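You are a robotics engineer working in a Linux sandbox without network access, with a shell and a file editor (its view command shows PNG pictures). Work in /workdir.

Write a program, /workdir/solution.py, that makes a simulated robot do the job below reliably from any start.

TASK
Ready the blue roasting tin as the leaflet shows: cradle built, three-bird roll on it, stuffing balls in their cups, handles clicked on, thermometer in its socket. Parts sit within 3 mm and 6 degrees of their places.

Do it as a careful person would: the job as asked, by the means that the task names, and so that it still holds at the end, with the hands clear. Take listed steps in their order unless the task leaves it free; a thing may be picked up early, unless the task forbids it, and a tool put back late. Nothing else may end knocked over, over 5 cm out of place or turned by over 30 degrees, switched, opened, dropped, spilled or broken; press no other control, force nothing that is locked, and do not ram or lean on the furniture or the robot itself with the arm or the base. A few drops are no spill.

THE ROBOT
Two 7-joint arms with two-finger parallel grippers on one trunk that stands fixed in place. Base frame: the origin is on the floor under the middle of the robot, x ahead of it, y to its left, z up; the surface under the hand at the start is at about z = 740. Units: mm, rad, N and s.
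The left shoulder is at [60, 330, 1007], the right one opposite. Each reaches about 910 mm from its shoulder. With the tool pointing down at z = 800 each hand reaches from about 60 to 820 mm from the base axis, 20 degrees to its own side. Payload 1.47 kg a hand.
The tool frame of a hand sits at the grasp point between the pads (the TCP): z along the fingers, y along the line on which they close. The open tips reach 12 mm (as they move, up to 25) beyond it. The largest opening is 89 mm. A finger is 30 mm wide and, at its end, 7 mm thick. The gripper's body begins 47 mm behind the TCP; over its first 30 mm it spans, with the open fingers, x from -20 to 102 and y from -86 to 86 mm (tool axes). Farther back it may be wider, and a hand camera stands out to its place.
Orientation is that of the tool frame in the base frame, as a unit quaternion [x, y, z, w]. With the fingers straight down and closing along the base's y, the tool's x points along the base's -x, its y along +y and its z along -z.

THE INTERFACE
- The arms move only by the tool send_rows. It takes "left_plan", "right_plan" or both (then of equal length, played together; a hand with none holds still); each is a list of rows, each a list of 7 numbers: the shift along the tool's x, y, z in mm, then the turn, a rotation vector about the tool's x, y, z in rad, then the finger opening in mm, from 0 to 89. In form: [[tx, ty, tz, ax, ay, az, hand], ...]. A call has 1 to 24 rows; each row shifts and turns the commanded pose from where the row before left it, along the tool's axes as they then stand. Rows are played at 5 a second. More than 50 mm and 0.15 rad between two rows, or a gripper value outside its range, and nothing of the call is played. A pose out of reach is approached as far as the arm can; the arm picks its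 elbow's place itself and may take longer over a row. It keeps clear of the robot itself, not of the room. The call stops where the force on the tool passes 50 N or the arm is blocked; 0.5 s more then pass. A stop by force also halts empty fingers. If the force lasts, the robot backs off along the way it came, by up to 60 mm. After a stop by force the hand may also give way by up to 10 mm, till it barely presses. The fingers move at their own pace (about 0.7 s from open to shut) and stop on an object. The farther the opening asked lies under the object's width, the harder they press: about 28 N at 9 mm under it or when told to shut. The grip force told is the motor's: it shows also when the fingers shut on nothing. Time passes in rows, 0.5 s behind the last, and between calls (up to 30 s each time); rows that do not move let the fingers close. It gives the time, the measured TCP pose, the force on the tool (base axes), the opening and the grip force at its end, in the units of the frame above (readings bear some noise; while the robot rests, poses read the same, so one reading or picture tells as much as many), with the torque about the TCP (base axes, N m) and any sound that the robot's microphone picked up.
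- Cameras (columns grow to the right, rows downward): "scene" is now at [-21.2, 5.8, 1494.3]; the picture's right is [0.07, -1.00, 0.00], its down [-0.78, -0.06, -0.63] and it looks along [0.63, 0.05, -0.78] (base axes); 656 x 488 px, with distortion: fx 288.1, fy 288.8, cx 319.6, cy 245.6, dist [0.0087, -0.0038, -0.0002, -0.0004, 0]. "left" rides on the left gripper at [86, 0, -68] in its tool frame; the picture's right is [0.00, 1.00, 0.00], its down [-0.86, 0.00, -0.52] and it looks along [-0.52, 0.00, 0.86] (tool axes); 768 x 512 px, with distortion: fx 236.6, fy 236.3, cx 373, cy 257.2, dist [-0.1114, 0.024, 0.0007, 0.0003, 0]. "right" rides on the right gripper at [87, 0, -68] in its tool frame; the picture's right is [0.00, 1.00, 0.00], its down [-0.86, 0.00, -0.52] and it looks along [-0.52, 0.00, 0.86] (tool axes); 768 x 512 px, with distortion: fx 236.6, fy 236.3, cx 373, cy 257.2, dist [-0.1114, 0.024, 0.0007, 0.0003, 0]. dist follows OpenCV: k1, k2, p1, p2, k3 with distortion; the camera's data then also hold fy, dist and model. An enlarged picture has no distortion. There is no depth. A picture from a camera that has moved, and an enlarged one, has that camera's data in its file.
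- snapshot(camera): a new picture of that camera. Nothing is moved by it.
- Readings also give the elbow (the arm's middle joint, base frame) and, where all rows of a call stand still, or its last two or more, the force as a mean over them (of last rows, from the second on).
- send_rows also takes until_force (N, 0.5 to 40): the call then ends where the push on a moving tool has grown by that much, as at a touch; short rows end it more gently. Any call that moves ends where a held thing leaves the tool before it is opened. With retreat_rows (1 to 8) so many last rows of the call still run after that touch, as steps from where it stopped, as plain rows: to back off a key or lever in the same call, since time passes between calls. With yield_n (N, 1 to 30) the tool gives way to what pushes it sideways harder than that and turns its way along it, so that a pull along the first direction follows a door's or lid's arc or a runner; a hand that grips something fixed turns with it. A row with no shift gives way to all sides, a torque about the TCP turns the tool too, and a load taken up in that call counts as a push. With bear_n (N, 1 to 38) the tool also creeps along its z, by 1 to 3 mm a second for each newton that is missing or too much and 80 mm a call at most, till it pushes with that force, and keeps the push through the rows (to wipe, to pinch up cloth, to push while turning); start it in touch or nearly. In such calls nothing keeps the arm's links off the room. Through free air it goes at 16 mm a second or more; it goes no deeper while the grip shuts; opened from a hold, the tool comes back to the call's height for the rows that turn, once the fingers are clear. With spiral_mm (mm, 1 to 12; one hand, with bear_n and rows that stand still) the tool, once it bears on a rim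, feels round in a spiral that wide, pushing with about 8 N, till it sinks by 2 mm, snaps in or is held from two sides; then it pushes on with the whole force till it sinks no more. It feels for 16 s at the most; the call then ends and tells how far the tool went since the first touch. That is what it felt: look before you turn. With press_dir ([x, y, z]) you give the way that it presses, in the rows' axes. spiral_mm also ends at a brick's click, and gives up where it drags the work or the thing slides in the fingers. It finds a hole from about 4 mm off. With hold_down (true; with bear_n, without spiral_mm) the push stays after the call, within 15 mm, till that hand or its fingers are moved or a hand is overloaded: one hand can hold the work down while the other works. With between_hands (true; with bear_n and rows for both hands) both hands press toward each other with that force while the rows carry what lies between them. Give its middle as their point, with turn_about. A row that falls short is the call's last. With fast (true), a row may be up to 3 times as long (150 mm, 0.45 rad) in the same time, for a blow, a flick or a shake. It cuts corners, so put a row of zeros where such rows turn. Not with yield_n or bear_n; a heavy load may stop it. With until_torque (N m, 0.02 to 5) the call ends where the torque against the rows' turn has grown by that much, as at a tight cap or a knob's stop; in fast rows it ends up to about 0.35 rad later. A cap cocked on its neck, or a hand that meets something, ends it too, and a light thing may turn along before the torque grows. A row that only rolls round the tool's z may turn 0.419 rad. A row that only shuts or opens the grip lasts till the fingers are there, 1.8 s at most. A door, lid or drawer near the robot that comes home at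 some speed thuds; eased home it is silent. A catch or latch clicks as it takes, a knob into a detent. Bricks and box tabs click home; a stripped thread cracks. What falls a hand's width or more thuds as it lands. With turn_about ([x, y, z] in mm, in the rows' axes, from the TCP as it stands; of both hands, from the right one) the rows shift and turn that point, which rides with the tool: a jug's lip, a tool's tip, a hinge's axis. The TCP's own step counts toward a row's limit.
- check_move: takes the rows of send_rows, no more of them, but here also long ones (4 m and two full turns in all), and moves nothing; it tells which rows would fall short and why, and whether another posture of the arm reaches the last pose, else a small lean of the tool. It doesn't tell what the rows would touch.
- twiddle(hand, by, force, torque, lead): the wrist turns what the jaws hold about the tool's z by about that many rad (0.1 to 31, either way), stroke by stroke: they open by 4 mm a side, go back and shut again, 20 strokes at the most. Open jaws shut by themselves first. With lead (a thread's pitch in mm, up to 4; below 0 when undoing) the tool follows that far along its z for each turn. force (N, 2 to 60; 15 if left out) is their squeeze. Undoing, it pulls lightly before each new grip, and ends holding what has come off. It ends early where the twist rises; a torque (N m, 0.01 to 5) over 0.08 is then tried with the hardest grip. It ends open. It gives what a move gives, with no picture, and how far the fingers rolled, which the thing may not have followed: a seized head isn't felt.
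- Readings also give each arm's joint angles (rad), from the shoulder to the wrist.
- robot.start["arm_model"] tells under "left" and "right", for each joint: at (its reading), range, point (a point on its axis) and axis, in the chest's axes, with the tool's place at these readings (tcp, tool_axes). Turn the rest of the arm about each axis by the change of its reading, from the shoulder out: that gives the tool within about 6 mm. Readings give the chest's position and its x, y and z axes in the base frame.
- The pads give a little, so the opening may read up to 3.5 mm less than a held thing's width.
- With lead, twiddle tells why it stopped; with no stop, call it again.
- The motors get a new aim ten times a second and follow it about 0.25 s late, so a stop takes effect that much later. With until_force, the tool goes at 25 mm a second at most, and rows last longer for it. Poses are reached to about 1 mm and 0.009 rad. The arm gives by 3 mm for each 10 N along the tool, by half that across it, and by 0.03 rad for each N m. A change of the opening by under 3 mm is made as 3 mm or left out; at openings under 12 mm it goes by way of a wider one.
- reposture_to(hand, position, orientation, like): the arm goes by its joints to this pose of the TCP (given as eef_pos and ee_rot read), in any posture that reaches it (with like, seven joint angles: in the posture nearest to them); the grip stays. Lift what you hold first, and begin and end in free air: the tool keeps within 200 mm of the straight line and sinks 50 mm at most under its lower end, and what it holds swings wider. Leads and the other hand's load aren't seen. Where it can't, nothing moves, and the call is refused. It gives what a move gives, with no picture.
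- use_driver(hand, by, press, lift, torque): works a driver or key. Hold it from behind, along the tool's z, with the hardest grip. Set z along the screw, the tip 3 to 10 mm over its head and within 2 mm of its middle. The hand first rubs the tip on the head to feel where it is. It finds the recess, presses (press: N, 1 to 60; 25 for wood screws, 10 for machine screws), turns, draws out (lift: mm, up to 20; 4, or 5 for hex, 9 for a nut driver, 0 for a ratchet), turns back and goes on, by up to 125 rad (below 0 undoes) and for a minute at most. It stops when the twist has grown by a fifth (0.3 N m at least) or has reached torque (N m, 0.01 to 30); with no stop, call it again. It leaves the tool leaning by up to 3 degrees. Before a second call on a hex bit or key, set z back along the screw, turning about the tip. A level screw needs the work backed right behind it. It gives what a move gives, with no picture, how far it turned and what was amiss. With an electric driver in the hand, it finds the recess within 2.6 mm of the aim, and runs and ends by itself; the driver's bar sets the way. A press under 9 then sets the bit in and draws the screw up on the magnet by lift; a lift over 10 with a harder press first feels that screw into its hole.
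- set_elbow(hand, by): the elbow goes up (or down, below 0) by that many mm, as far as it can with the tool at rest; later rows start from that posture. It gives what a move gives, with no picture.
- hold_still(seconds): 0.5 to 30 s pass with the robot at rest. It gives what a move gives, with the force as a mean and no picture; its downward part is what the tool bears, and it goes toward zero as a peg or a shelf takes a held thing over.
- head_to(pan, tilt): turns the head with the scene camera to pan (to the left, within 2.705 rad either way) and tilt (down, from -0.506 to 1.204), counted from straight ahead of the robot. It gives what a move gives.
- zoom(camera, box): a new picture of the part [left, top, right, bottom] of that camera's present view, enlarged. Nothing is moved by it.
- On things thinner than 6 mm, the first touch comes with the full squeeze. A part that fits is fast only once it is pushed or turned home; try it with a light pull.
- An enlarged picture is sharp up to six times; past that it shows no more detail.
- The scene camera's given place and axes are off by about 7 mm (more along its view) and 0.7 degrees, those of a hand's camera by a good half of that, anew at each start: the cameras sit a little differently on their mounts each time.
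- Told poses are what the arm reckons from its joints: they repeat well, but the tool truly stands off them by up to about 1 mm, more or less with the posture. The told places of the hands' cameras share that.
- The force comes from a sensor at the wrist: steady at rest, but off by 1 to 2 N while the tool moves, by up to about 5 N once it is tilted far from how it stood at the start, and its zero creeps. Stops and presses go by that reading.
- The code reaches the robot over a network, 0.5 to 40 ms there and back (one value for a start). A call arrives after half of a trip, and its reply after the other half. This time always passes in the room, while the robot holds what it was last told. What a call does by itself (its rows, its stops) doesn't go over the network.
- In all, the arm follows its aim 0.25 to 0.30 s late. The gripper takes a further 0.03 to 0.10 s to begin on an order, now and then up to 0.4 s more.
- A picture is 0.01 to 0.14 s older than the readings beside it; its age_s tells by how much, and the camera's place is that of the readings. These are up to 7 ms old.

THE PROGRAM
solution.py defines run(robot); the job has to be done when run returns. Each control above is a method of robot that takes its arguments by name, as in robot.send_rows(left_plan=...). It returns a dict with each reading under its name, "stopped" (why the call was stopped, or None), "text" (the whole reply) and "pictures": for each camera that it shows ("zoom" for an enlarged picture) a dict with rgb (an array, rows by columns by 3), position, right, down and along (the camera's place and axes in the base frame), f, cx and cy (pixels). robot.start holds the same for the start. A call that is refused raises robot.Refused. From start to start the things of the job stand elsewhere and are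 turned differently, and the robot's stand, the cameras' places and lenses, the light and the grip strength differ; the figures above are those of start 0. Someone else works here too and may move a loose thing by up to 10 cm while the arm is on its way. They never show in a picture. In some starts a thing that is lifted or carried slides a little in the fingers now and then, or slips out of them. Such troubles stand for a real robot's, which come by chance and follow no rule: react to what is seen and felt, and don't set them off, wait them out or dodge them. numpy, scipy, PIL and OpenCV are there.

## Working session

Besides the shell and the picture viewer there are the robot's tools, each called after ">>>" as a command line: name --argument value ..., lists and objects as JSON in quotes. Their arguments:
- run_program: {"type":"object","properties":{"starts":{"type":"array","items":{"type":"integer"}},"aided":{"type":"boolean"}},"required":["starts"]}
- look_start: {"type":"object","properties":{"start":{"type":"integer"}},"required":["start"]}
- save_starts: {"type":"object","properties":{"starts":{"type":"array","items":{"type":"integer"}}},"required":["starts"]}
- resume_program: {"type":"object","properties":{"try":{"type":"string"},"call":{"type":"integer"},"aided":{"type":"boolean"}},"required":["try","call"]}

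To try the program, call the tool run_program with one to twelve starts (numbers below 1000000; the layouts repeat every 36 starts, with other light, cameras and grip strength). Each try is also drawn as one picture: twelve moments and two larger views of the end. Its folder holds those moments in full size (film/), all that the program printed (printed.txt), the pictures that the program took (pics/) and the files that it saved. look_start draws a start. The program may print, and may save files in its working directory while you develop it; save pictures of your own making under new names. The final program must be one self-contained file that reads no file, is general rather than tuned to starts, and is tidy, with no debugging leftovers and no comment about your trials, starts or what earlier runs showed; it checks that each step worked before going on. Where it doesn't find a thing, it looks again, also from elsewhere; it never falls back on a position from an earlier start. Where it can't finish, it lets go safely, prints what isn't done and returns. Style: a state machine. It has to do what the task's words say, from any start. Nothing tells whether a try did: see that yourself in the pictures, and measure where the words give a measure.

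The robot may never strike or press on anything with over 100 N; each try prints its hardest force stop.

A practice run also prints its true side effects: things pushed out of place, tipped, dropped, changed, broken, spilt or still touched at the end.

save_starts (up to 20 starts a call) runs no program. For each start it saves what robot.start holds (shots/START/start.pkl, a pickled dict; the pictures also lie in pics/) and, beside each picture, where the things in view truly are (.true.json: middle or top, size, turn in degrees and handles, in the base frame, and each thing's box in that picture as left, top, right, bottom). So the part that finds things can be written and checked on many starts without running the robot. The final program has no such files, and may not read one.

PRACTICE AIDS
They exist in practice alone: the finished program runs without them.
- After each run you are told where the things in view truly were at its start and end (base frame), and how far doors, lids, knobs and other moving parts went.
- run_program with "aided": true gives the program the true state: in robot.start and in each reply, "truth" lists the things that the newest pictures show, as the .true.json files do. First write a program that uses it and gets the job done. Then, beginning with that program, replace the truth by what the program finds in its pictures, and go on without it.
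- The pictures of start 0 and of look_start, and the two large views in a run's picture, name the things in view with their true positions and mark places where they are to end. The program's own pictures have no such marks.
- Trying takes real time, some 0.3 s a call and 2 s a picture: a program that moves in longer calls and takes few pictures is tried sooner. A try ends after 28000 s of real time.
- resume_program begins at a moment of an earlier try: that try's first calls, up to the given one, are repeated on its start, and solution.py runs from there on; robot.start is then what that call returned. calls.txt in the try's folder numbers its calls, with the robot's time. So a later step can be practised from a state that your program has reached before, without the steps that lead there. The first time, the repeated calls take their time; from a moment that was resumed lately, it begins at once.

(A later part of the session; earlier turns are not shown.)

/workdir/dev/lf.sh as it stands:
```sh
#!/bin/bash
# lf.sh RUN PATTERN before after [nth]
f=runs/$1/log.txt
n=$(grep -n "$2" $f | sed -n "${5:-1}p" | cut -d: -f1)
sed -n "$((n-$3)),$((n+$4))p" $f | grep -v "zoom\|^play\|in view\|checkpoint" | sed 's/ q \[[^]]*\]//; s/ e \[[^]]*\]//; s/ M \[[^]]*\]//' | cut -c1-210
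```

```bash
cd /workdir && cat runs/098_start182/printed.txt | cut -c1-160; dev/lf.sh 098_start182 "LOST" 45 60 | cut -c1-180
```

```text
slid rod [ 0.1  0.  -0.5 -0.  -1.6 -0. ]
setback in CARRY the arm was stopped on its way
LOST roll [ 603. -111.  900.] 289
setback in CHOOSE a roll is not in sight
setback in AIM the roll isn't where it was
setback in CHOOSE a roll is not in sight
setback in LIFT the roll has slipped out of the fingers
LOST roll [ 618. -189.  882.] 420
setback in CHOOSE a roll is not in sight
setback in LIFT the roll has slipped out of the fingers
LOST roll [ 621. -174.  876.] 495
setback in CHOOSE a roll is not in sight
setback in GRASP the roll isn't where it was
Stopped because the roll isn't where it was. Not in place: 1 x roll, 8 x ball, 2 x handle, 1 x thermometer
    r t 479.3 [ 630.59 -239.18  854.97] F [0.  0.  0.1] gap 70.0 0.2  
  fit roll (630.0 -239.4 772.6 yaw 90.1 z 0.000 0.007 1.000) moved [-0.76  0.82  0.25 -0.    0.41  0.47] proof 0.67
  fit roll (630.0 -240.3 772.5 yaw 90.4 z -0.000 0.026 1.000) moved [-1.72  0.82  0.17 -0.    1.5   0.69] proof 0.67
  fit roll (630.1 -211.1 773.3 yaw 90.0 z -0.000 -0.009 1.000) moved [27.49  0.92  0.95  0.   -0.51  0.33] proof 0.54
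  fit roll (630.1 -210.8 773.6 yaw 89.9 z -0.000 -0.017 1.000) moved [27.83  0.89  1.31  0.   -0.96  0.28] proof 0.54
  fit roll (629.9 -266.7 772.1 yaw 90.0 z -0.000 -0.006 1.000) moved [-28.13   0.73  -0.21   0.    -0.36   0.31] proof 0.49
  fit roll (629.9 -266.5 771.9 yaw 89.9 z -0.000 -0.013 1.000) moved [-27.88   0.76  -0.37   0.    -0.77   0.27] proof 0.49
  fit roll (630.0 -184.4 772.9 yaw 90.3 z 0.000 0.008 1.000) moved [54.23  1.2   0.56 -0.    0.47  0.59] proof 0.5
  fit roll (629.8 -184.9 772.1 yaw 90.4 z -0.000 0.022 1.000) moved [53.68  1.34 -0.22 -0.    1.28  0.76] proof 0.5
  fit roll (629.7 -294.4 771.5 yaw 89.8 z -0.000 -0.014 1.000) moved [-55.76   0.77  -0.77   0.    -0.78   0.09] proof 0.36
  fit roll (630.0 -290.9 769.4 yaw 89.8 z -0.000 -0.089 0.996) moved [-52.3    0.57  -2.93   0.    -5.11   0.11] proof 0.38
== GRASP
    r t 484.7 [ 629.99 -238.79  816.97] F [ 0.  -0.2  0.3] gap 70.0 0.1  
  fit roll (630.5 -239.3 772.6 yaw 90.1 z 0.000 0.007 1.000) moved [ 0.06 -0.45  0.   -0.    0.   -0.08] proof 0.66
    r t 487.7 [ 629.69 -239.39  784.47] F [-0.2 -0.2  0.3] gap 70.0 0.1  
    r t 488.6 [ 629.79 -239.59  785.67] F [-0.2 -0.4  2.5] gap 47.2 6.4  
    r t 489.9 [ 629.79 -239.49  785.77] F [-0.9 -0.3  2.9] gap 46.8 5.9  
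held [0.21 0.22 1.1  0.16 0.07 0.03]
  fit squashed roll (630.2 -240.2 771.9 yaw 90.3 z -0.001 -0.002 1.000) moved [-0.82 -0.16 -0.7   0.   -0.52  0.06] proof 0.78
  in hand [-0.72  0.19  1.8   0.16  0.6  -0.03]
== LIFT
    r t 491.7 [ 629.59 -239.89  834.87] F [-0.2 -0.1 -4. ] gap 46.5 4.9  
  fit squashed roll (629.9 -240.8 820.8 yaw 90.3 z -0.000 0.001 1.000) moved [-0.16  0.   -0.24 -0.    0.11  0.  ] proof 0.8
  in hand [-0.85  0.19  2.04  0.16  0.48 -0.03]
  fit squashed roll (629.9 -240.8 820.8 yaw 90.3 z -0.000 0.001 1.000) moved [-0.16  0.   -0.24 -0.    0.12  0.  ] proof 0.8
  in hand [-0.85  0.19  2.04  0.16  0.48 -0.03]
  slid? [0.8 0.8 0.8]
== CARRY
    r t 495.3 [ 602.89 -111.09  899.77] F [-0.2 -0.6 -0.2] gap 44.5 0.2 stopped in row 12 (right hand): the held thing left the tool; the commanded pose is now the measured one 
SETBACK the arm was stopped on its way
== RECOVER
    r t 496.1 [ 602.79 -110.99  899.77] F [-0.2 -0.1  0.1] gap 44.5 0.0  
LOST roll
== INSPECT
    r t 498.9 [583.7  125.9  915.97] F [-0.1 -0.3  0.2] gap 44.5 0.0  
    r t 500.9 [584.62  23.93 916.17] F [-0.2 -0.1  0.2] gap 44.5 0.0  
  fit tin (565.7 60.4 739.9 yaw -89.9 z -0.002 -0.002 1.000) moved [ 0.07 -0.08 -0.14  0.1   0.1  -0.03] proof 0.75
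== CHOOSE
== SEARCH
    r t 503.7 [593.28 -18.36 922.77] F [-0.1  0.   0.3] gap 88.8 0.0  
    r t 505.8 [604.09 -70.87 933.17] F [-0.3  0.   0. ] gap 88.8 0.0  
    r t 508.1 [620.28 -81.66 932.47] F [ 0.1 -0.2  0.2] gap 88.8 0.0  
    r t 510.4 [639.94 -94.84 932.67] F [0.  0.  0.3] gap 88.8 0.0  
    r t 512.7 [ 636.95 -114.48  933.17] F [ 0.  -0.2  0.4] gap 88.8 0.0  
    r t 515.0 [ 632.78 -137.39  933.07] F [-0.1 -0.2  0.4] gap 88.8 0.0  
searching [ 602.79 -110.99  740.  ] [100, 101, 102]
  fit ball (539.3 -215.5 759.4 yaw 0.0 z 0.000 0.000 1.000) moved [-1.36 -0.57  0.14  0.    0.    0.  ] proof 1.0
  fit ball (539.3 -215.5 759.4 yaw 0.0 z 0.000 0.000 1.000) moved [-1.36 -0.57  0.14  0.    0.    0.  ] proof 1.0
  fit ball (399.0 -90.7 755.0 yaw 0.0 z 0.000 0.000 1.000) moved [-3.3   0.48 -0.27  0.    0.    0.  ] proof 1.0
  fit ball (398.9 -90.7 755.0 yaw 0.0 z 0.000 0.000 1.000) moved [-3.35  0.47 -0.32  0.    0.    0.  ] proof 1.0
  fit ball (732.9 -184.3 754.4 yaw 0.0 z 0.000 0.000 1.000) moved [ 1.54 -1.69 -0.94  0.    0.    0.  ] proof 1.0
  fit ball (732.9 -184.4 754.3 yaw 0.0 z 0.000 0.000 1.000) moved [ 1.55 -1.71 -1.    0.    0.    0.  ] proof 1.0
  fit thermometer (707.7 -6.8 759.3 yaw -10.7 z -0.995 0.097 -0.034) moved [-1.01 -0.04 -0.14 -0.08 -0.1   0.  ] proof 0.63
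  fit thermometer (707.7 -6.8 759.4 yaw -11.2 z -0.995 0.097 -0.032) moved [-1.14 -0.04 -0.08 -0.08 -0.27  0.  ] proof 0.63
strays roll [('(612.0 -160.9 784.4 yaw 89.8 z 0.013 -0.184 0.983)', 0.34), ('(611.7 -188.0 779.1 yaw 89.9 z 0.008 -0.187 0.982)', 0.27), ('(612.7 -137.2 784.7 yaw 88.8 z 0.000 -0.1
== CHOOSE
== CONFIRM
    r t 543.6 [ 626.42 -140.89  929.57] F [ 0.  -0.2  0.2] gap 88.8 0.0  
    r t 546.1 [ 619.9  -143.5   926.27] F [ 0.  -0.1  0.1] gap 88.8 0.1  
    r t 548.7 [ 612.48 -147.16  923.27] F [-0.1 -0.1  0.1] gap 88.8 0.1  
    r t 550.9 [ 618.98 -151.44  923.17] F [-0.2  0.   0.5] gap 88.8 0.0  
    r t 553.2 [ 625.56 -155.53  922.97] F [-0.2 -0.3  0.3] gap 88.8 0.1  
    r t 555.5 [ 623.66 -162.58  923.27] F [ 0.1 -0.2  0. ] gap 88.8 0.2  
    r t 557.9 [ 621.8  -171.1   923.17] F [-0.2 -0.1  0.1] gap 88.8 0.1  
searching [ 611.99 -160.92  784.4 ] [103, 104, 105] close roll
strays roll [('(611.8 -160.9 784.9 yaw 90.0 z 0.003 -0.182 0.983)', 0.4)]
== CHOOSE
```

```bash
cd /workdir && cat src/50_hand.py; sed -n 135,270p src/60_world.py
```

```text
# ---------------------------------------------------------------- cameras and hands

class Camera:
    """Takes enlarged pictures; mount corrects the camera's told pose."""

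    def __init__(self, robot, name):
        self.robot, self.name = robot, name
        self.lens = robot.start["pictures"][name]
        self.mount = np.eye(4)

    def picture(self, pose, points):
        """A picture that holds the points, with the camera at pose.

        The place told with a picture stands a little off the arm's readings, so the one derived from these is kept."""
        size = np.array(self.lens["rgb"].shape[1::-1])
        local = carry(inverse(pose @ self.mount), points)
        plane = (local[:, :2] / np.maximum(local[:, 2:], 10)).clip(-1.6, 1.6)
        square = (plane ** 2).sum(1, keepdims=True).clip(0, 2.5)
        k1, k2 = self.lens.get("dist", (0, 0))[:2]
        pixels = self.lens["f"] * plane * (1 + k1 * square + k2 * square ** 2) + [self.lens["cx"], self.lens["cy"]]
        low, high = pixels.min(0).clip(0, size), pixels.max(0).clip(0, size)
        half = size * np.clip(((high - low) / size).max(), 1 / 6, 0.98) / 2
        middle = ((low + high) / 2).clip(half, size - half)
        box = [int(v) for v in np.r_[middle - half, middle + half]]
        data = self.robot.zoom(camera=self.name, box=box)["pictures"]["zoom"]
        picture = Picture(dict(data, position=pose[:3, 3]), self.mount)
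        _CALLS[1] += 1; picture.number = _CALLS[1] - 1; _CALLS[0] += 1; log("    zoom", picture.number, box)  #dev
        return picture


def paced(path, speed):
    """One pose a row along the path; fast moves ease in and out."""
    steps = np.array([untwist(inverse(A) @ B) for A, B in zip(path, path[1:])])
    lengths = np.maximum(np.linalg.norm(steps[:, :3], axis=1), 5.5 * np.linalg.norm(steps[:, 3:], axis=1)) + 1e-6
    marks = np.r_[0, np.cumsum(lengths)]
    pace = np.ones(int(np.ceil(marks[-1] * 5 / speed)))
    if speed > 60 and marks[-1] > 8:
        pace = np.r_[0.25, 0.6, pace[1:], 0.6, 0.25]
    poses = []
    for mark in np.cumsum(pace) / pace.sum() * marks[-1]:
        k = min(np.searchsorted(marks, mark), len(steps)) - 1
        poses.append(path[k] @ twist(steps[k] * (mark - marks[k]) / lengths[k]))
    return poses


class Hand:
    """One arm with its gripper and camera. aim is the commanded pose, pose the measured one.

    rest is out of the head's view of the table. The arm gets there by its joints from gate, where the upper arm stands
    upright, which keeps the elbow off the wall. failures are poses at which something went wrong. tip is where the fingers truly stand in the
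    told tool frame, and bias is how far off this arm reckons the tin."""

    def __init__(self, robot, name):
        self.robot, self.name = robot, name
        self.side = 1 if name == "left" else -1
        self.camera, self.tip = Camera(robot, name), np.eye(4)
        self.note(robot.start)
        self.aim, self.opening = self.pose, min(self.gap, 89.0)
        self.parked, self.failures, self.bias = False, [], np.eye(4)
        self.camera_on_tool = inverse(self.pose) @ camera_pose(self.camera.lens)
        self.rest = tool_pose(parking_place(self.side), 0)
        self.gate = tool_pose((520, 200 * self.side, 1100), 0)

    def note(self, reply):
        def read(key):
            return np.array(reply[f"{self.name}_{key}"], float)

        told = shift(*read("eef_pos"))
        told[:3, :3] = Rotation.from_quat(read("ee_rot")).as_matrix()
        self.pose = told @ self.tip
        self.force, self.torque, self.joints = read("ft_force"), read("wrist_torque"), read("joint angles")
        self.gap, self.squeeze, self.elbow = float(read("finger_gap")), float(read("gripper_force")), read("elbow")
        self.stopped = reply["stopped"]
        self.slipped = "left the tool" in (self.stopped or "")
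        self.snapped = any(line.startswith("heard") and "snap" in line for line in reply["text"].splitlines())
        log_reply(self, reply)  #dev

    def move_tip(self, by):
        self.tip, self.pose, self.aim = self.tip @ by, self.pose @ by, self.aim @ by
        self.camera_on_tool = inverse(by) @ self.camera_on_tool

    def play(self, poses, **options):
        """Passes through the poses, one a row. False if the move was cut short."""
        for first in range(0, len(poses), 24):
            path = [self.aim, *poses[first:first + 24]]
            steps = [untwist(inverse(A) @ B) for A, B in zip(path, path[1:])]
            told = (untwist(self.tip @ twist(step) @ inverse(self.tip)) for step in steps)
            rows = [[*step[:3].tolist(), *np.radians(step[3:]).tolist(), float(self.opening)] for step in told]
            log("play", len(rows), options)  #dev
            self.aim = path[-1]  #dev
            self.note(self.robot.send_rows(**{self.name + "_plan": rows}, **options))
            self.aim = path[-1]
            if self.stopped:
                passed = (A @ twist(step * share) for A, step in zip(path, steps) for share in np.linspace(0, 1, 21))
                self.aim = min(passed, key=lambda T: sum(apart(T, self.pose)))
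            if self.stopped or "until_force" not in options:
                self.track()
            if self.stopped:
                return False
        return True

    def track(self):
        """Rows are relative, so aim can drift from what the arm is really told: this keeps it near the measured pose."""
        error = untwist(inverse(self.aim) @ self.pose).reshape(2, 3)
        excess = (np.linalg.norm(error, axis=1, keepdims=True) - [[1.0], [0.55]]).clip(0)
        self.aim = self.aim @ twist((unit(error) * excess).ravel())

    def follow(self, legs, speed=200.0, **options):
        """Moves along the legs (lists of poses) at up to speed, in mm/s."""
        poses = [self.aim]
        for leg in legs:
            poses += paced([poses[-1], *leg], speed)
        return self.play(poses[1:] + poses[-1:] * (not options), **options)

    def go(self, T, speed=120.0, **options):
        return self.follow([[T]], speed, **options)

    def feel(self, T, speed, force):
        """Moves to T, unless it meets something first. True if it did."""
        speed = max(speed, apart(self.aim, T)[0] / 4.6)
        return not self.go(T, speed, until_force=force)

    def press(self, force):
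        """Pushes straight down in short steps till something snaps or the force is reached, and eases off again.

        The arm gives outward as it pushes, so the aim is drawn in to match. True if something snapped."""
        aim, start, free, snapped = self.aim, self.pose[:3, 3], self.force, False
        outward = unit((start - shoulder(self.side))[:2])
        for _ in range(16):
            if snapped or self.force[2] - free[2] > force:
                break
            aside = 0.3 * (self.force - free)[:2] - 0.5 * (self.pose[:3, 3] - start)[:2] - 0.75 * outward
            self.play([shift(*aside, -2.5) @ self.aim], until_force=40)
            snapped = self.snapped
        self.follow([[raised(aim, self.pose[2, 3] - start[2])]], 30, until_force=40)
        return snapped

    def settle(self, T, within=0.25):
        """Goes to T and corrects what the arm falls short by sideways."""
        self.go(T, 60)
        for _ in range(4):
            error = T[:2, 3] - self.pose[:2, 3]
            if np.linalg.norm(error) > within:
                self.go(shift(*0.8 * error) @ self.aim)

    def open_to(self, opening):
        self.opening = float(np.clip(opening, 0, 89))
        self.play([self.aim])

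    def pinch(self, opening, squeeze):
        """Shuts the fingers on something soft, a little farther each time, till they hold it steadily with that squeeze."""
        for _ in range(5):
            self.open_to(opening)
            for _ in range(4):
                gap, force = self.gap, self.squeeze
                if self.play([self.aim]) and abs(self.gap - gap) < 0.6 and abs(self.squeeze - force) < 1.6:
                    break
            if self.squeeze > squeeze:
                break
            self.open_to(opening + 3.5)
            opening -= 1.1

    def swing_to(self, T):
        """Goes to T by the joints, into the elbow-up posture."""
        try:
            self.note(self.robot.reposture_to(hand=self.name, position=(T @ inverse(self.tip))[:3, 3].tolist(),
                                              orientation=Rotation.from_matrix(T[:3, :3]).as_quat().tolist(),
                                              like=posture(self.side, T)[0].tolist()))
        except self.robot.Refused as refusal:
            log("REFUSED", refusal)  #dev
            return False
        self.aim = self.pose if self.stopped else T
        return not self.stopped

    def raise_elbow(self, room):
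        """Brings the elbow back up if it has drifted too far for an arm with that much room."""
        if np.linalg.norm(self.elbow - posture(self.side, self.aim)[1]) > np.clip(room - 20, 22, 70):
            log("elbow", room)  #dev
            self.swing_to(self.aim)

    def picture(self, points):
        """A picture of the points. It also tells where the tool stood, and the fingers as solids."""
        picture = self.camera.picture(self.pose @ self.camera_on_tool, points)
        picture.tool = picture.told @ inverse(self.camera_on_tool)
        fingers = Shape(mesh=100.0)
        for (low, high), k in itertools.product(finger_boxes(self.gap), (1, -1)):
            fingers.box(low * [1, k, 1], high * [1, k, 1])
        picture.screens = picture.fingers = list(fingers.solids_at(picture.tool))
        return picture


        self.shade([view.whole], thing)
        proof = locate([view.whole], thing.kind.shape, thing.pose, level_span(thing.pose, 5, 0), 1.0)[1]
        log("  in view", thing.kind.name, pv(thing.pose), proof)  #dev
        return bool(proof > share * thing.kind.proof)

    def forget_absent(self, view):
        self.loose = [thing for thing in self.loose
                      if self.share_shown([view.whole], thing) < 0.5 or self.in_view(view, thing, 0.7)]

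    def hunt(self, view, kind, count=1):
        things = view.hunt(kind, *self.bounds(), count, self.loose + self.mistakes()) if count > 0 else []
        for thing in things:
            height = thing.pose[2, 3] + self.floor(thing.pose[:3, 3]) - TABLE
            thing.pose[:3, 3] = view.picture.at_height(view.picture.project(thing.pose[:3, 3]), height)
            log("  found", kind.name, pv(thing.pose))  #dev
        return things

    def find_parts(self, view):
        """Adds the loose parts that the view shows clearly to those that are known. Returns those that need a close look."""
        for thing in (*self.leaflets, self.tin, *self.placed, *self.loose):
            view.cover(thing)
        self.tray = self.tray or next(iter(view.hunt(TRAY, *self.bounds(), wipe=False)), None)
        self.stand = self.stand or next(iter(self.hunt(view, STAND)), None)
        if self.stand:
            view.cover(self.stand)
        for kind in (ROLL, BALL, HANDLE):
            self.loose += self.hunt(view, kind, self.missing(kind))
        for kind, rack in RACKS.items():
            for row in self.hunt(view, rack.row, self.missing(kind) // kind.count):
                self.racks[kind] = Thing(rack.kind, row.pose)
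                self.loose += [Thing(kind, row.pose @ slot) for slot in rack.slots]
        suspects = [thing for kind in RACKS for thing in self.hunt(view, kind, self.missing(kind))]
        for thing in filter(None, (self.tray, *self.racks.values())):
            view.cover(thing)
        lumps = view.lumps()
        self.lumps = lumps[lumps[:, 0] > self.bounds()[0][0]]
        view.wipe(morph(view.masks["tinted"] | view.masks["brown"], cv2.MORPH_DILATE, 9))
        if self.missing(THERMOMETER):
            suspects += self.hunt(view, THERMOMETER, 2)
            suspects += [Thing(THERMOMETER, self.stand.pose @ IN_STAND)] if self.stand else []
        return suspects

    def verify(self, pictures, place, tolerance):
        """Measures a part against its place. One that is off counts as loose again, and one that isn't seen as lost."""
        thing = place.part
        spans = [[6, 6, 1, 0, 0, 0]] if thing.kind is BALL else [[6, 6, 0, 0, 0, 3], [6, 6, 6, 3, 3, 3]]
        T = self.fit(pictures, thing, *spans)
        log("placed", thing.kind.name, None if T is None else untwist(inverse(thing.pose) @ T))  #dev
        if T is not None:
            if np.linalg.norm((T - thing.pose)[:3, 3] * [1, 1, 0.6]) < tolerance + thing.kind.leeway:
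                return True
            thing.pose = T
            self.loose.append(thing)
        place.part = None
        return False

    def verify_shown(self, pictures, kinds, tolerance):
        for place in self.places:
            if place.part and place.kind in kinds and self.share_shown(pictures, place.part) > 0.65:
                self.verify(pictures, place, tolerance)

    def adopt(self):
        """Counts loose parts as placed that already sit in a place of the present step."""
        step = next((step for step in self.steps if not all(place.part for place in step)), [])
        for place, thing in itertools.product(step, self.loose):
            if not place.part and thing.kind is place.kind and thing.kind is not HANDLE and thing in self.loose:
                twins = self.tin.pose @ place.pose @ np.array(place.kind.twins)
                if any(distance < 1.5 and angle < 8 for distance, angle in (apart(T, thing.pose) for T in twins)):
                    self.install(thing, place)

    def take_stock(self, pictures):
        """Checks the known parts against close pictures; those that have gone count as missing."""
        for thing in list(self.loose):
            if self.share_shown(pictures, thing) > 0.65:
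                T = self.fit(pictures, thing, level_span(thing.pose, 6, 4, 2, 1), level_span(thing.pose, 14, 9, 3, 3))
                if T is None:
                    self.loose.remove(thing)
                else:
                    thing.pose = T

    def could_lie(self, thing):
        """Whether the thing would rest on the table or on something known, rather than be sunk in or float."""
        lowest, (low, high) = thing.skin[:, 2].min() - TABLE, self.bounds()
        if (thing.pose[:2, 3] < low - 10).any() or (thing.pose[:2, 3] > high + 10).any():
            return False
        return -4 < lowest < 8 or (lowest > 0 and self.clutter().gap_to(thing.skin) < 6)

    def find_strays(self, pictures, kind, point, reach, certainty):
        """Adds the missing parts of a kind that the pictures show for certain within reach of point. Returns likely ones."""
        while self.missing(kind):
            found = strays(self, pictures, kind, point, reach)
            log("strays", kind.name, [(pv(t.pose), round(float(p), 2)) for t, p in found[:4]])  #dev
            if not found or found[0][1] < certainty:
                return [thing for thing, proof in found[:2] if proof > kind.proof]
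            thing = found[0][0]
            _FITS.append((kind.name, [p.number for p in pictures], [p.pose for p in pictures], thing.pose, found[0][1]))  #dev
            self.loose.append(thing)
            self.lumps = self.lumps[cKDTree(thing.skin[:, :2]).query(self.lumps[:, :2])[0] > 25]
        return []


def best_find(finds):
    return max(finds, key=lambda find: find[1])


def strays(world, pictures, kind, point, reach):
    """Things of a kind that would account for what the known things leave unexplained, with their proof, the best first."""
    known, leads = world.things(), []
    rests = [T for some in kind.rests.values() for T in some] + list(kind.tumbles)
    for picture in pictures:
        picture.screens = [*picture.fingers, *(solid for board in world.leaflets for solid in board.solids)]
        view = Overview(from_above([picture], point - reach - 130, point + reach + 130))
        view.picture.screens = picture.screens
        view.picture = view.picture.without(known)
        for board in world.leaflets:
            view.cover(board)
        leads += view.leads(kind, kind.colour or "edges", rests, point[:2] - reach, point[:2] + reach, True)[:15]
    views, tried, found = [picture.without(known) for picture in pictures], [], []
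    for _, T in sorted(leads, key=lambda lead: -lead[0]):
        if len(tried) < 14 and not any(distance < 10 and angle < 15 for distance, angle in (apart(T, S) for S in tried)):
            tried.append(T)
            T, proof = best_find(kind.locate(views, T, level_span(T, *span), 1.0) for span in ((12, 6, 20, 12), (24, 10, 20, 20)))
            if proof > 0.7 * kind.proof:
                found.append(best_find([(T, proof), kind.locate(views, T, level_span(T, 7, 6, 7, 12))]))
    things, others = [], [other for other in world.loose + world.placed if other.kind is kind]
    for T, proof in sorted(found, key=lambda find: -find[1]):
        thing = Thing(kind, T)
        if world.could_lie(thing) and not any(apart(other.pose, T)[0] < 5 for other in others):
            things.append((thing, proof))
            others.append(thing)
    return things
```

```bash
cd /workdir && grep -n "strays roll\|SETBACK\|^move\|LOST\|^held\|slid?\|searching" runs/098_start182/log.txt | sed -n '/LOST/,$p' | cut -c1-230 | head -70; python3 dev/fits.py 098_start182 500 3 103x 104x 105x 2>&1 | tail -3
```

```text
837:LOST roll
865:searching [ 602.79 -110.99  740.  ] [100, 101, 102]
874:strays roll [('(612.0 -160.9 784.4 yaw 89.8 z 0.013 -0.184 0.983)', 0.34), ('(611.7 -188.0 779.1 yaw 89.9 z 0.008 -0.187 0.982)', 0.27), ('(612.7 -137.2 784.7 yaw 88.8 z 0.000 -0.122 0.993)', 0.23)]
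895:searching [ 611.99 -160.92  784.4 ] [103, 104, 105] close roll
896:strays roll [('(611.8 -160.9 784.9 yaw 90.0 z 0.003 -0.182 0.983)', 0.4)]
919:searching [565.71  60.45 740.  ] [106, 107, 108]
928:strays roll [('(615.5 -119.5 810.9 yaw 89.5 z -0.005 -0.240 0.971)', 0.38), ('(611.5 -136.4 786.6 yaw 90.4 z -0.002 -0.172 0.985)', 0.36)]
949:searching [ 615.52 -119.48  810.89] [109, 110, 111] close roll
950:strays roll [('(612.0 -160.9 784.8 yaw 90.0 z 0.003 -0.182 0.983)', 0.37), ('(611.8 -133.5 789.6 yaw 89.9 z 0.008 -0.195 0.981)', 0.29)]
971:searching [ 611.55 -136.41  786.63] [112, 113, 114] close roll
972:strays roll [('(611.9 -160.9 784.9 yaw 89.9 z -0.003 -0.187 0.982)', 0.36), ('(611.8 -133.9 789.8 yaw 89.9 z -0.014 -0.187 0.982)', 0.28)]
975:SETBACK a roll is not in sight
1005:move right roll (625.2 -169.4 784.4 yaw 78.2 z 0.000 -0.000 -1.000) -> (565.7 60.4 815.5 yaw -89.9 z -0.000 -0.000 -1.000) True
1026:SETBACK the roll isn't where it was
1047:searching [ 625.23 -169.44  740.  ] [123, 124, 125]
1060:strays roll [('(611.8 -161.7 784.4 yaw 90.4 z -0.002 -0.171 0.985)', 0.37), ('(611.1 -136.5 786.7 yaw 91.3 z 0.006 -0.112 0.994)', 0.26)]
1081:searching [ 611.81 -161.69  784.36] [126, 127, 128] close roll
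1082:strays roll [('(612.2 -161.6 786.2 yaw 90.2 z 0.008 -0.174 0.985)', 0.4)]
1085:SETBACK a roll is not in sight
1117:move right roll (627.5 -168.8 784.4 yaw -99.5 z -0.000 0.000 -1.000) -> (565.7 60.4 815.5 yaw -89.9 z -0.000 -0.000 -1.000) True
1187:held [-0.79  0.38 -0.28  0.5  -0.02  0.27]
1195:SETBACK the roll has slipped out of the fingers
1202:LOST roll
1232:searching [ 617.81 -189.03  740.  ] [141, 142, 143]
1245:strays roll [('(613.9 -171.8 776.9 yaw 87.3 z 0.002 -0.038 0.999)', 0.32), ('(614.7 -144.8 776.1 yaw 87.6 z -0.001 -0.028 1.000)', 0.23)]
1266:searching [ 613.92 -171.78  776.91] [144, 145, 146] close roll
1267:strays roll [('(614.0 -171.1 778.0 yaw 87.1 z -0.003 -0.047 0.999)', 0.34), ('(612.1 -198.3 774.1 yaw 86.8 z -0.005 -0.067 0.998)', 0.24)]
1290:searching [565.7   60.46 740.  ] [147, 148, 149]
1299:strays roll [('(619.3 -123.8 804.8 yaw 85.0 z -0.020 -0.141 0.990)', 0.27)]
1302:SETBACK a roll is not in sight
1332:move right roll (626.3 -173.5 784.4 yaw 84.0 z 0.000 -0.000 -1.000) -> (565.7 60.5 815.5 yaw -89.9 z -0.000 -0.000 -1.000) True
1396:held [ 0.24 -0.04  0.48 -0.17  0.15  0.17]
1405:SETBACK the roll has slipped out of the fingers
1412:LOST roll
1438:searching [ 620.79 -173.89  740.  ] [162, 163, 164]
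1451:strays roll [('(615.5 -175.8 776.9 yaw 90.2 z 0.004 -0.055 0.998)', 0.32), ('(614.9 -150.5 775.0 yaw 90.7 z 0.001 0.017 1.000)', 0.21)]
1472:searching [ 615.48 -175.83  776.87] [165, 166, 167] close roll
1473:strays roll [('(615.6 -175.5 778.0 yaw 90.3 z 0.001 -0.053 0.999)', 0.35), ('(615.2 -201.3 774.3 yaw 89.3 z -0.006 -0.114 0.993)', 0.25)]
1496:searching [565.64  60.53 740.  ] [168, 169, 170]
1501:strays roll [('(615.7 -145.9 779.3 yaw 91.1 z 0.002 -0.076 0.997)', 0.24)]
1504:SETBACK a roll is not in sight
1536:move right roll (628.2 -177.2 784.4 yaw 87.4 z 0.000 -0.000 -1.000) -> (567.7 60.5 815.3 yaw 90.1 z -0.174 -0.000 -0.985) True
1572:SETBACK the roll isn't where it was
```

View /workdir/m1.png

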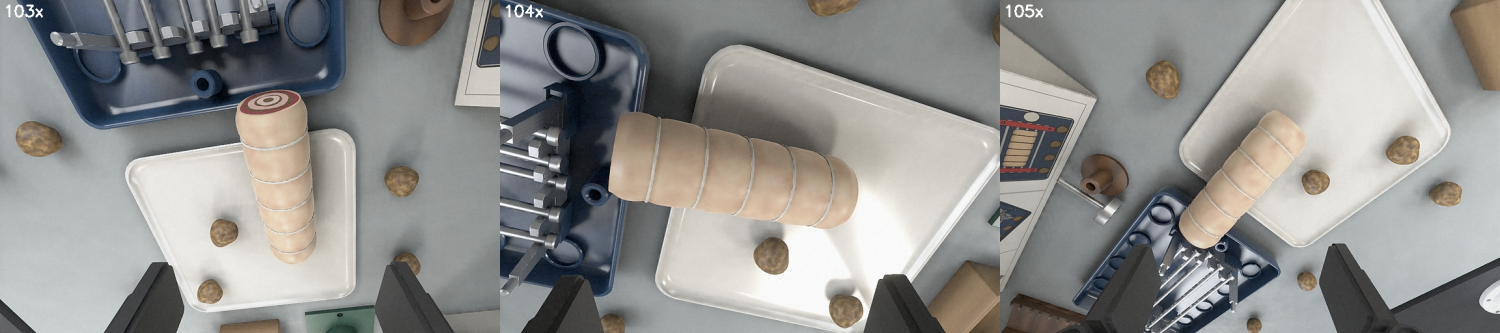

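```bash
cd /workdir && grep -n "def roll_shape" -A22 src/25_parts.py; cat src/30_picture.py | sed -n 1,150p; cat dev/v.py | head -60
```

```text
73:def roll_shape():
74-    s = Shape(3.0).cylinder(28.9, -66, 66, ALONG_X, rims=()).cylinder(25.5, -73, 73, ALONG_X, rims=())
75-    s.rounds, s.solids[0, :, 3] = s.rounds[s.rounds[:, 6] > 28], s.solids[0, :, 3] - 1
76-    for x, side in itertools.product((-54.8, -27.4, 0, 27.4, 54.8), (0.9, -0.9)):
77-        s.circle(28.8, x + side, ALONG_X)
78-    return s.cylinder(23.8, -77.5, -73, ALONG_X, rims=(0,)).cylinder(23.8, 73, 77.5, ALONG_X, rims=(1,))
79-
80-
81-def squashed_roll_shape():
82-    s, section = Shape(3.0), np.diag([1, 0.85, 1.0, 1]) @ ALONG_X
83-    for x, radius in ((-77.5, 22.3), (-55, 28.3), (-27.5, 28.3), (0, 28.3), (27.5, 28.3), (55, 28.3), (77.5, 22.3)):
84-        s.circle(radius, x, section)
85-    a = np.radians(np.arange(12) * 30)
86-    return s.prism(np.c_[24 * np.cos(a), 28 * np.sin(a)], -70, 70, ALONG_X)
87-
88-
89-def tray_shape():
90-    s = Shape(4.0)
91-    for k in (1, -1):
92-        s.line([(-100, k * 119, 11), (100, k * 119, 11)]).line([(k * 119, -100, 11), (k * 119, 100, 11)])
93-    s.skin = np.r_[s.points, s.points * [0.96, 0.96, 0.8]]
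94-    return s
95-
# ---------------------------------------------------------------- pictures and model fitting

def camera_pose(data):
    T = shift(*data["position"])
    u, _, v = np.linalg.svd(np.array([data["right"], data["down"], data["along"]]).T)
    T[:3, :3] = u @ v
    return T


class Picture:
    """An enlarged, undistorted picture. screens are solids (base frame) that may stand in the way."""

    def __init__(self, data, mount=np.eye(4)):
        self.rgb = np.ascontiguousarray(data["rgb"])
        self.told = camera_pose(data)
        self.pose = self.told @ mount
        self.f, self.centre = data["f"], np.array([data["cx"], data["cy"]])
        self.screens = self.fingers = []
        self.size = np.array(self.rgb.shape[1::-1])
        self.tone = cv2.GaussianBlur(np.log(self.rgb.astype(np.float32) + 25), (0, 0), 0.9)
        self.fields = {}

    @property
    def eye(self):
        return self.pose[:3, 3]

    def project(self, points, pose=None):
        local = carry(inverse(self.pose if pose is None else pose), points)
        return self.f * local[..., :2] / np.maximum(local[..., 2:], 1.0) + self.centre

    def rays(self, pixels):
        pixels = (np.asarray(pixels, float) - self.centre) / self.f
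        return unit(np.concatenate([pixels, np.ones_like(pixels[..., :1])], -1)) @ self.pose[:3, :3].T

    def at_height(self, pixels, z):
        rays = self.rays(pixels)
        return self.eye + rays * (z - self.eye[2]) / np.minimum(rays[..., 2:], -0.02)

    def scale(self, point):
        """Pixels per mm at a point."""
        return self.f / max((point - self.eye) @ self.pose[:3, 2], 10.0)

    def shows(self, pixels, border=4):
        return ((pixels >= border) & (pixels < self.size - border)).all(-1)

    def field(self, blur):
        """Edge direction as a doubled-angle complex number: 1 long on a clear edge, 0 on a plain surface."""
        blur = round(blur * 2) / 2
        if blur not in self.fields:
            if blur:
                field = cv2.GaussianBlur(self.field(0).view(np.float32).reshape(*self.size[::-1], 2), (0, 0), blur)
            else:
                gx, gy = (cv2.Sobel(self.tone, -1, *d, scale=0.125) for d in ((1, 0), (0, 1)))
                xx, yy, xy = (cv2.GaussianBlur((a * b).sum(2), (0, 0), 0.7) for a, b in ((gx, gx), (gy, gy), (gx, gy)))
                floor = 8 * np.median((xx + yy)[::4, ::4]) + 2e-4
                field = np.dstack([xx - yy, 2 * xy]) / (xx + yy + floor)[..., None]
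            self.fields[blur] = np.ascontiguousarray(field, np.float32).view(np.complex64)[..., 0]
        return self.fields[blur]

    def outline(self, shape, T, most=None, framed=True, screened=True):
        """The shape's edges that this picture shows: points (shape frame), pixels and normals."""
        eye = carry(inverse(T), self.eye)
        points, tangents = shape.edges(eye)
        pixels = self.project(carry(T, points))
        keep = (self.shows(pixels) | (not framed)) & (np.abs((unit(points - eye) * tangents).sum(1)) < 0.95)
        keep[keep] = ~hidden(points[keep], eye, shape.solids)
        keep[keep] = ~hidden(carry(T, points[keep]), self.eye, self.screens * screened, 1.0)
        index = np.flatnonzero(keep)
        if most and len(index) > most:
            index = index[np.linspace(0, len(index) - 1, most).astype(int)]
        along = unit(self.project(carry(T, points[index] + 0.2 * tangents[index])) - pixels[index])
        return points[index], pixels[index], along[:, ::-1] * [-1, 1]

    def without(self, things):
        """A copy that lacks the edges which these things account for."""
        field, masks = self.field(0), np.zeros((12, *self.size[::-1]), np.uint8)
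        for thing in things:
            _, pixels, normals = self.outline(thing.kind.shape, thing.pose)
            scale = self.scale(thing.pose[:3, 3])
            headings = np.rint(np.arctan2(normals[:, 1], normals[:, 0]) * 12 / np.pi).astype(int) % 12
            for pixel, along, heading in zip(pixels, 2 * scale * normals[:, ::-1] * [1, -1], headings):
                cv2.line(masks[heading], *np.rint([pixel - along, pixel + along]).astype(int).tolist(), 1, int(4 * scale) + 1)
        masks = masks | np.roll(masks, 1, 0) | np.roll(masks, -1, 0)
        headings = np.rint(np.angle(field) * 6 / np.pi).astype(int) % 12
        rest = copy.copy(self)
        rest.fields = {0: field * (np.take_along_axis(masks, headings[None], 0)[0] == 0)}
        return rest

    def agreement(self, pixels, normals, blur=0.0):
        """Per edge point: 1 where the picture has an edge in that direction, about 0 elsewhere."""
        u, v = np.moveaxis(np.clip(np.rint(pixels), 0, self.size - 1).astype(np.int32), -1, 0)
        return (self.field(blur)[v, u] * (normals[..., 0] - 1j * normals[..., 1]) ** 2).real * self.shows(pixels, 1)

    def matches(self, shape, T, reach):
        """For each shown edge point, the picture's edge across it, at most reach pixels away."""
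        points, pixels, normals = self.outline(shape, T)
        if not len(points):
            return points, pixels, normals, np.zeros(0)
        steps = np.arange(-int(reach) - 3, int(reach) + 3.01, 0.5)
        profile = 0
        for side in (-2, 0, 2):
            grid = ((pixels + side * normals[:, ::-1] * [1, -1])[:, None] + steps[:, None] * normals[:, None])
            profile = profile + cv2.remap(self.tone, grid.astype(np.float32), None, cv2.INTER_LINEAR,
                                          borderMode=cv2.BORDER_REPLICATE) / 3
        slope = np.linalg.norm(profile[:, 4:] - profile[:, :-4], axis=2) / 2
        steps = steps[3:-3]
        left, middle, right = slope[:, :-2], slope[:, 1:-1], slope[:, 2:]
        merit = np.sqrt(middle) * np.exp(-0.5 * (steps / reach) ** 2) * ((middle >= left) & (middle > right))
        row, best = np.arange(len(points)), merit.argmax(1)
        left, middle, right = left[row, best], middle[row, best], right[row, best]
        offset = steps[best] + 0.25 * (right - left) / np.maximum(2 * middle - left - right, 1e-6)
        found = pixels + offset[:, None] * normals
        weight = self.agreement(found, normals).clip(0) * (merit[row, best] > 0)
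        keep = weight > 0.15
        return points[keep], found[keep], normals[keep], weight[keep]


def from_above(pictures, low, high, scale=1.25):
    """Pictures from one place, joined into one that looks straight down on the table between low and high."""
    eye = pictures[0].eye
    data = dict(position=eye, right=-Y, down=-X, along=-Z, f=scale * (eye[2] - TABLE),
                cx=scale * (high[1] - eye[1]), cy=scale * (high[0] - eye[0]))
    size = (int(scale * (high[1] - low[1])), int(scale * (high[0] - low[0])))

    def lens(f, cx, cy):
        return np.array([[f, 0, cx], [0, f, cy], [0, 0, 1.0]])

    rays = camera_pose(data)[:3, :3] @ np.linalg.inv(lens(data["f"], data["cx"], data["cy"]))
    total = np.zeros((*size[::-1], 4), np.float32)
    for picture in pictures:
        across, down = (np.minimum(np.arange(n), np.arange(n)[::-1]).clip(2, 40) - 2 for n in picture.size)
        weight = (np.outer(down, across)[..., None] ** 2).astype(np.float32)
        layer = cv2.warpPerspective(np.dstack([picture.rgb * weight, weight]),
                                    lens(picture.f, *picture.centre) @ picture.pose[:3, :3].T @ rays, size,
                                    flags=cv2.INTER_LINEAR | cv2.WARP_INVERSE_MAP)
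        total += layer
    return Picture(dict(data, rgb=(total[..., :3] / np.maximum(total[..., 3:], 1e-3)).astype(np.uint8)))


def misfit(picture, match, T, camera=None):
    """Robust residuals (pixels) of matched edges for a pose of the shape, and of the camera."""
    points, pixels, normals, weight = match
    error = ((picture.project(carry(T, points), camera) - pixels) * normals).sum(1)
    return np.sign(error) * np.sqrt(weight * np.log1p(error ** 2))


def support(pictures, shape, T):
    """How much of the shape's outline the pictures bear out, from 0 to 1."""
    values = np.concatenate([p.agreement(*p.outline(shape, T)[1:]) for p in pictures])
    return values.sum() / (len(values) + 8)
import sys,glob,json,pickle,time
OFFLINE=1
sys.path.insert(0,'/workdir/dev')
for _f in sorted(glob.glob('/workdir/src/[0-8]*.py')): exec(compile(open(_f).read(),_f,'exec'))
from PIL import Image
np.set_printoptions(precision=2,suppress=True,linewidth=170)
def load(run,n,mount=np.eye(4)):
    f=glob.glob(f'/workdir/runs/{run}'+('' if run.endswith('/') else '*')+f'/pics/{n:03d}_*.png')[0]
    c=json.load(open(f[:-4]+'.json')); c['rgb']=np.array(Image.open(f).convert('RGB')); return Picture(c,mount)
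def draw(p,items,s=1,gamma=1.0):
    im=cv2.resize(p.rgb,None,fx=s,fy=s,interpolation=cv2.INTER_CUBIC)
    if gamma!=1: im=(255*(im/255.)**gamma).astype(np.uint8)
    cols=[(255,255,0),(0,255,0),(255,0,255),(0,255,255)]
    for k,(sh,T) in enumerate(items):
        _,px,n=p.outline(sh,T)
        for (u,v),(a,b) in zip((px+0.5)*s-0.5,n):
            cv2.line(im,(int((u-1.2*b)*16),int((v+1.2*a)*16)),(int((u+1.2*b)*16),int((v-1.2*a)*16)),cols[k%4],1,cv2.LINE_AA,4)
    return im
def sheet(ims,cols=2,out='/workdir/m1.png',w=None):
    if w: ims=[cv2.resize(i,(w,w*2//3),interpolation=cv2.INTER_AREA) for i in ims]
    ims=list(ims)
    while len(ims)%cols: ims.append(ims[0]*0)
    Image.fromarray(np.vstack([np.hstack(ims[k:k+cols]) for k in range(0,len(ims),cols)])).save(out)
def tri(obs):
    A=np.zeros((3,3));b=np.zeros(3); L=[(p.eye,p.rays(uv)) for p,uv in obs]
    for o,d in L:
        M=np.eye(3)-np.outer(d,d);A+=M;b+=M@o
    p=np.linalg.solve(A,b)
    return p,np.array([np.linalg.norm(np.cross(p-o,d)) for o,d in L])
def top(p,c,half,z,s=3):
    xs=np.arange(-half[0],half[0],1/s); ys=np.arange(half[1],-half[1],-1/s)
    G=np.stack([*np.meshgrid(xs,ys),np.full((len(ys),len(xs)),z)],-1)
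    im=cv2.remap(p.rgb,p.project(carry(c,G)).astype(np.float32),None,cv2.INTER_CUBIC)
    for x in range(-int(half[0]//10)*10,int(half[0]),10):
        for y in range(-int(half[1]//10)*10,int(half[1]),10):
            cv2.circle(im,(int(round((x+half[0])*s)),int(round((half[1]-y)*s))),1 if (x%50 or y%50) else 3,(255,255,0),-1)
    return im
def zooms(d): return sorted(int(f.split('/')[-1].split('_')[0]) for f in glob.glob(f'/workdir/runs/{d}/pics/*_zoom.png'))
def overhead(k,run='008'):
    d=f'{run}_start{k}'
    return from_above([load(d+'/',n) for n in zooms(d)[:6]],(150,-560),(1000,700))
S8=[0,1,3,4,5,6,7,8,9,10]
```

```bash
cd /workdir && sed -n 1117,1203p runs/098_start182/log.txt | grep -v "^play\|in view\|zoom" | sed 's/ q \[[^]]*\]//; s/ e \[[^]]*\]//; s/ M \[[^]]*\]//' | cut -c1-150 | head -48
```

```text
move right roll (627.5 -168.8 784.4 yaw -99.5 z -0.000 0.000 -1.000) -> (565.7 60.4 815.5 yaw -89.9 z -0.000 -0.000 -1.000) True
== AIM
    r t 770.3 [ 520.22 -200.79 1100.07] F [-0.3 -0.5  0.8] gap 88.8 0.0  
    r t 772.9 [ 549.4  -182.5   984.87] F [-0.1 -0.5  0.7] gap 70.8 0.0  
    r t 776.4 [ 583.12 -161.35  855.47] F [ 0.  -0.4  0.8] gap 70.8 0.1  
    r t 778.2 [ 627.92 -169.35  854.47] F [-0.4 -0.5  0.8] gap 70.8 0.0  
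  fit roll (618.5 -163.9 777.2 yaw 88.2 z -0.003 -0.026 1.000) moved [ 3.44  9.65  4.93  0.   -1.5   7.66] proof 0.26
  fit roll (620.2 -163.9 779.0 yaw 86.6 z -0.005 -0.048 0.999) moved [ 3.68  8.05  6.66 -0.   -2.79  6.1 ] proof 0.25
  fit roll (621.5 -134.0 771.6 yaw 86.1 z -0.000 -0.004 1.000) moved [33.34 11.71 -0.73  0.   -0.23  5.61] proof 0.25
  fit roll (626.7 -133.6 779.4 yaw 79.1 z -0.012 -0.066 0.998) moved [34.59  6.6   7.06  0.   -3.85 -1.4 ] proof 0.17
  fit roll (617.7 -191.7 772.5 yaw 87.1 z 0.000 0.001 1.000) moved [-24.15   5.85   0.17  -0.     0.04   6.59] proof 0.23
  fit roll (617.4 -189.2 779.9 yaw 86.9 z -0.018 -0.162 0.987) moved [-21.71   6.61   7.62  -0.    -9.4    6.36] proof 0.32
  fit roll (626.9 -103.8 771.0 yaw 82.7 z 0.002 0.014 1.000) moved [64.07 11.38 -1.29  0.    0.81  2.22] proof 0.17
  fit roll (628.8 -110.3 771.7 yaw 77.8 z 0.018 0.097 0.995) moved [57.95  8.38 -0.57 -0.    5.65 -2.63] proof 0.16
  fit roll (616.7 -219.4 776.7 yaw 87.3 z -0.001 -0.011 1.000) moved [-51.61   2.26   4.45   0.    -0.64   6.81] proof 0.24
  fit roll (616.2 -218.5 778.7 yaw 87.5 z -0.013 -0.123 0.992) moved [-50.86   2.89   6.39   0.    -7.13   6.98] proof 0.33
== GRASP
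    r t 783.8 [ 617.22 -188.53  863.07] F [ 0.  -0.5  0.8] gap 70.8 0.1  
    r t 785.5 [ 616.72 -188.43  824.77] F [ 0.  -0.8  0.9] gap 70.8 0.1  
  fit roll (617.7 -188.8 780.0 yaw 90.5 z -0.018 -0.162 0.987) moved [ 0.4  -0.33  0.    0.    0.    3.59] proof 0.33
    r t 788.5 [ 617.42 -189.13  793.47] F [-0.3 -0.5  0.8] gap 70.8 0.0  
    r t 789.6 [ 617.42 -189.13  793.87] F [-0.6 -0.8  1.9] gap 46.0 3.3  
    r t 790.4 [ 617.42 -189.23  793.87] F [-0.4 -0.8  2.1] gap 46.5 3.3  
    r t 791.8 [ 617.52 -189.13  793.77] F [-2.6 -0.6  4.2] gap 48.0 15.7  
    r t 792.3 [ 617.42 -189.23  793.37] F [-0.8 -0.7  1.9] gap 45.5 4.1 stopped in row 1 (right hand): the held thing left the tool; the commanded pos
    r t 793.0 [ 617.42 -189.23  793.37] F [-0.1 -0.6  0.9] gap 44.8 2.7  
    r t 793.8 [ 617.42 -189.23  793.47] F [-0.2 -0.4  0.7] gap 44.8 2.7  
    r t 794.5 [ 617.42 -189.23  793.27] F [-0.1 -0.5  0.7] gap 48.5 1.6  
    r t 795.4 [ 617.42 -189.33  793.47] F [ 0.2 -0.6  0.6] gap 43.5 2.4  
    r t 796.1 [ 617.42 -189.33  793.47] F [-0.2 -0.6  0.6] gap 44.0 3.4  
    r t 797.4 [ 617.52 -189.33  793.57] F [-0.4 -0.7  1.3] gap 46.8 2.5  
    r t 798.8 [ 617.72 -189.63  792.57] F [ 0.  -0.6  0.8] gap 43.5 9.9 stopped in row 1 (right hand): the held thing left the tool; the commanded pos
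    r t 800.0 [ 617.71 -189.63  792.67] F [-1.2 -0.6  1.6] gap 44.0 5.3 stopped in row 1 (right hand): the held thing left the tool; the commanded pos
    r t 801.1 [ 617.81 -189.83  792.67] F [ 0.2 -0.5  0.6] gap 43.2 4.5 stopped in row 1 (right hand): the held thing left the tool; the commanded pos
    r t 801.9 [ 617.81 -189.83  792.67] F [ 0.1 -0.8  0.8] gap 42.5 3.1  
    r t 802.6 [ 617.81 -189.83  792.67] F [ 0.  -0.8  1. ] gap 42.5 2.8  
    r t 803.8 [ 617.71 -189.73  792.47] F [-0.1 -0.6  0.7] gap 45.5 0.1  
    r t 805.5 [ 617.61 -189.83  792.47] F [ 0.4 -0.2  0.7] gap 43.2 8.1 stopped in row 1 (right hand): the held thing left the tool; the commanded pos
    r t 806.2 [ 617.61 -189.83  792.57] F [-0.3 -0.5  1.1] gap 41.2 3.2  
    r t 807.0 [ 617.61 -189.83  792.57] F [-0.3 -0.4  1.2] gap 41.2 2.5  
    r t 808.2 [ 617.61 -189.83  792.47] F [-0.2 -0.3  0.4] gap 44.5 1.5  
held [-0.79  0.38 -0.28  0.5  -0.02  0.27]
  fit squashed roll (617.8 -188.7 778.4 yaw -93.0 z -0.018 -0.164 0.986) moved [-0.21  0.18 -1.62 -0.    0.09 -0.  ] proof 0.25
== LIFT
    r t 810.8 [ 616.81 -189.23  841.07] F [-0.2 -0.5  0.7] gap 44.0 0.0  
    r t 812.3 [ 617.91 -189.33  842.57] F [-0.3 -0.4  0.7] gap 44.0 0.0  
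SETBACK the roll has slipped out of the fingers
== RECOVER
```

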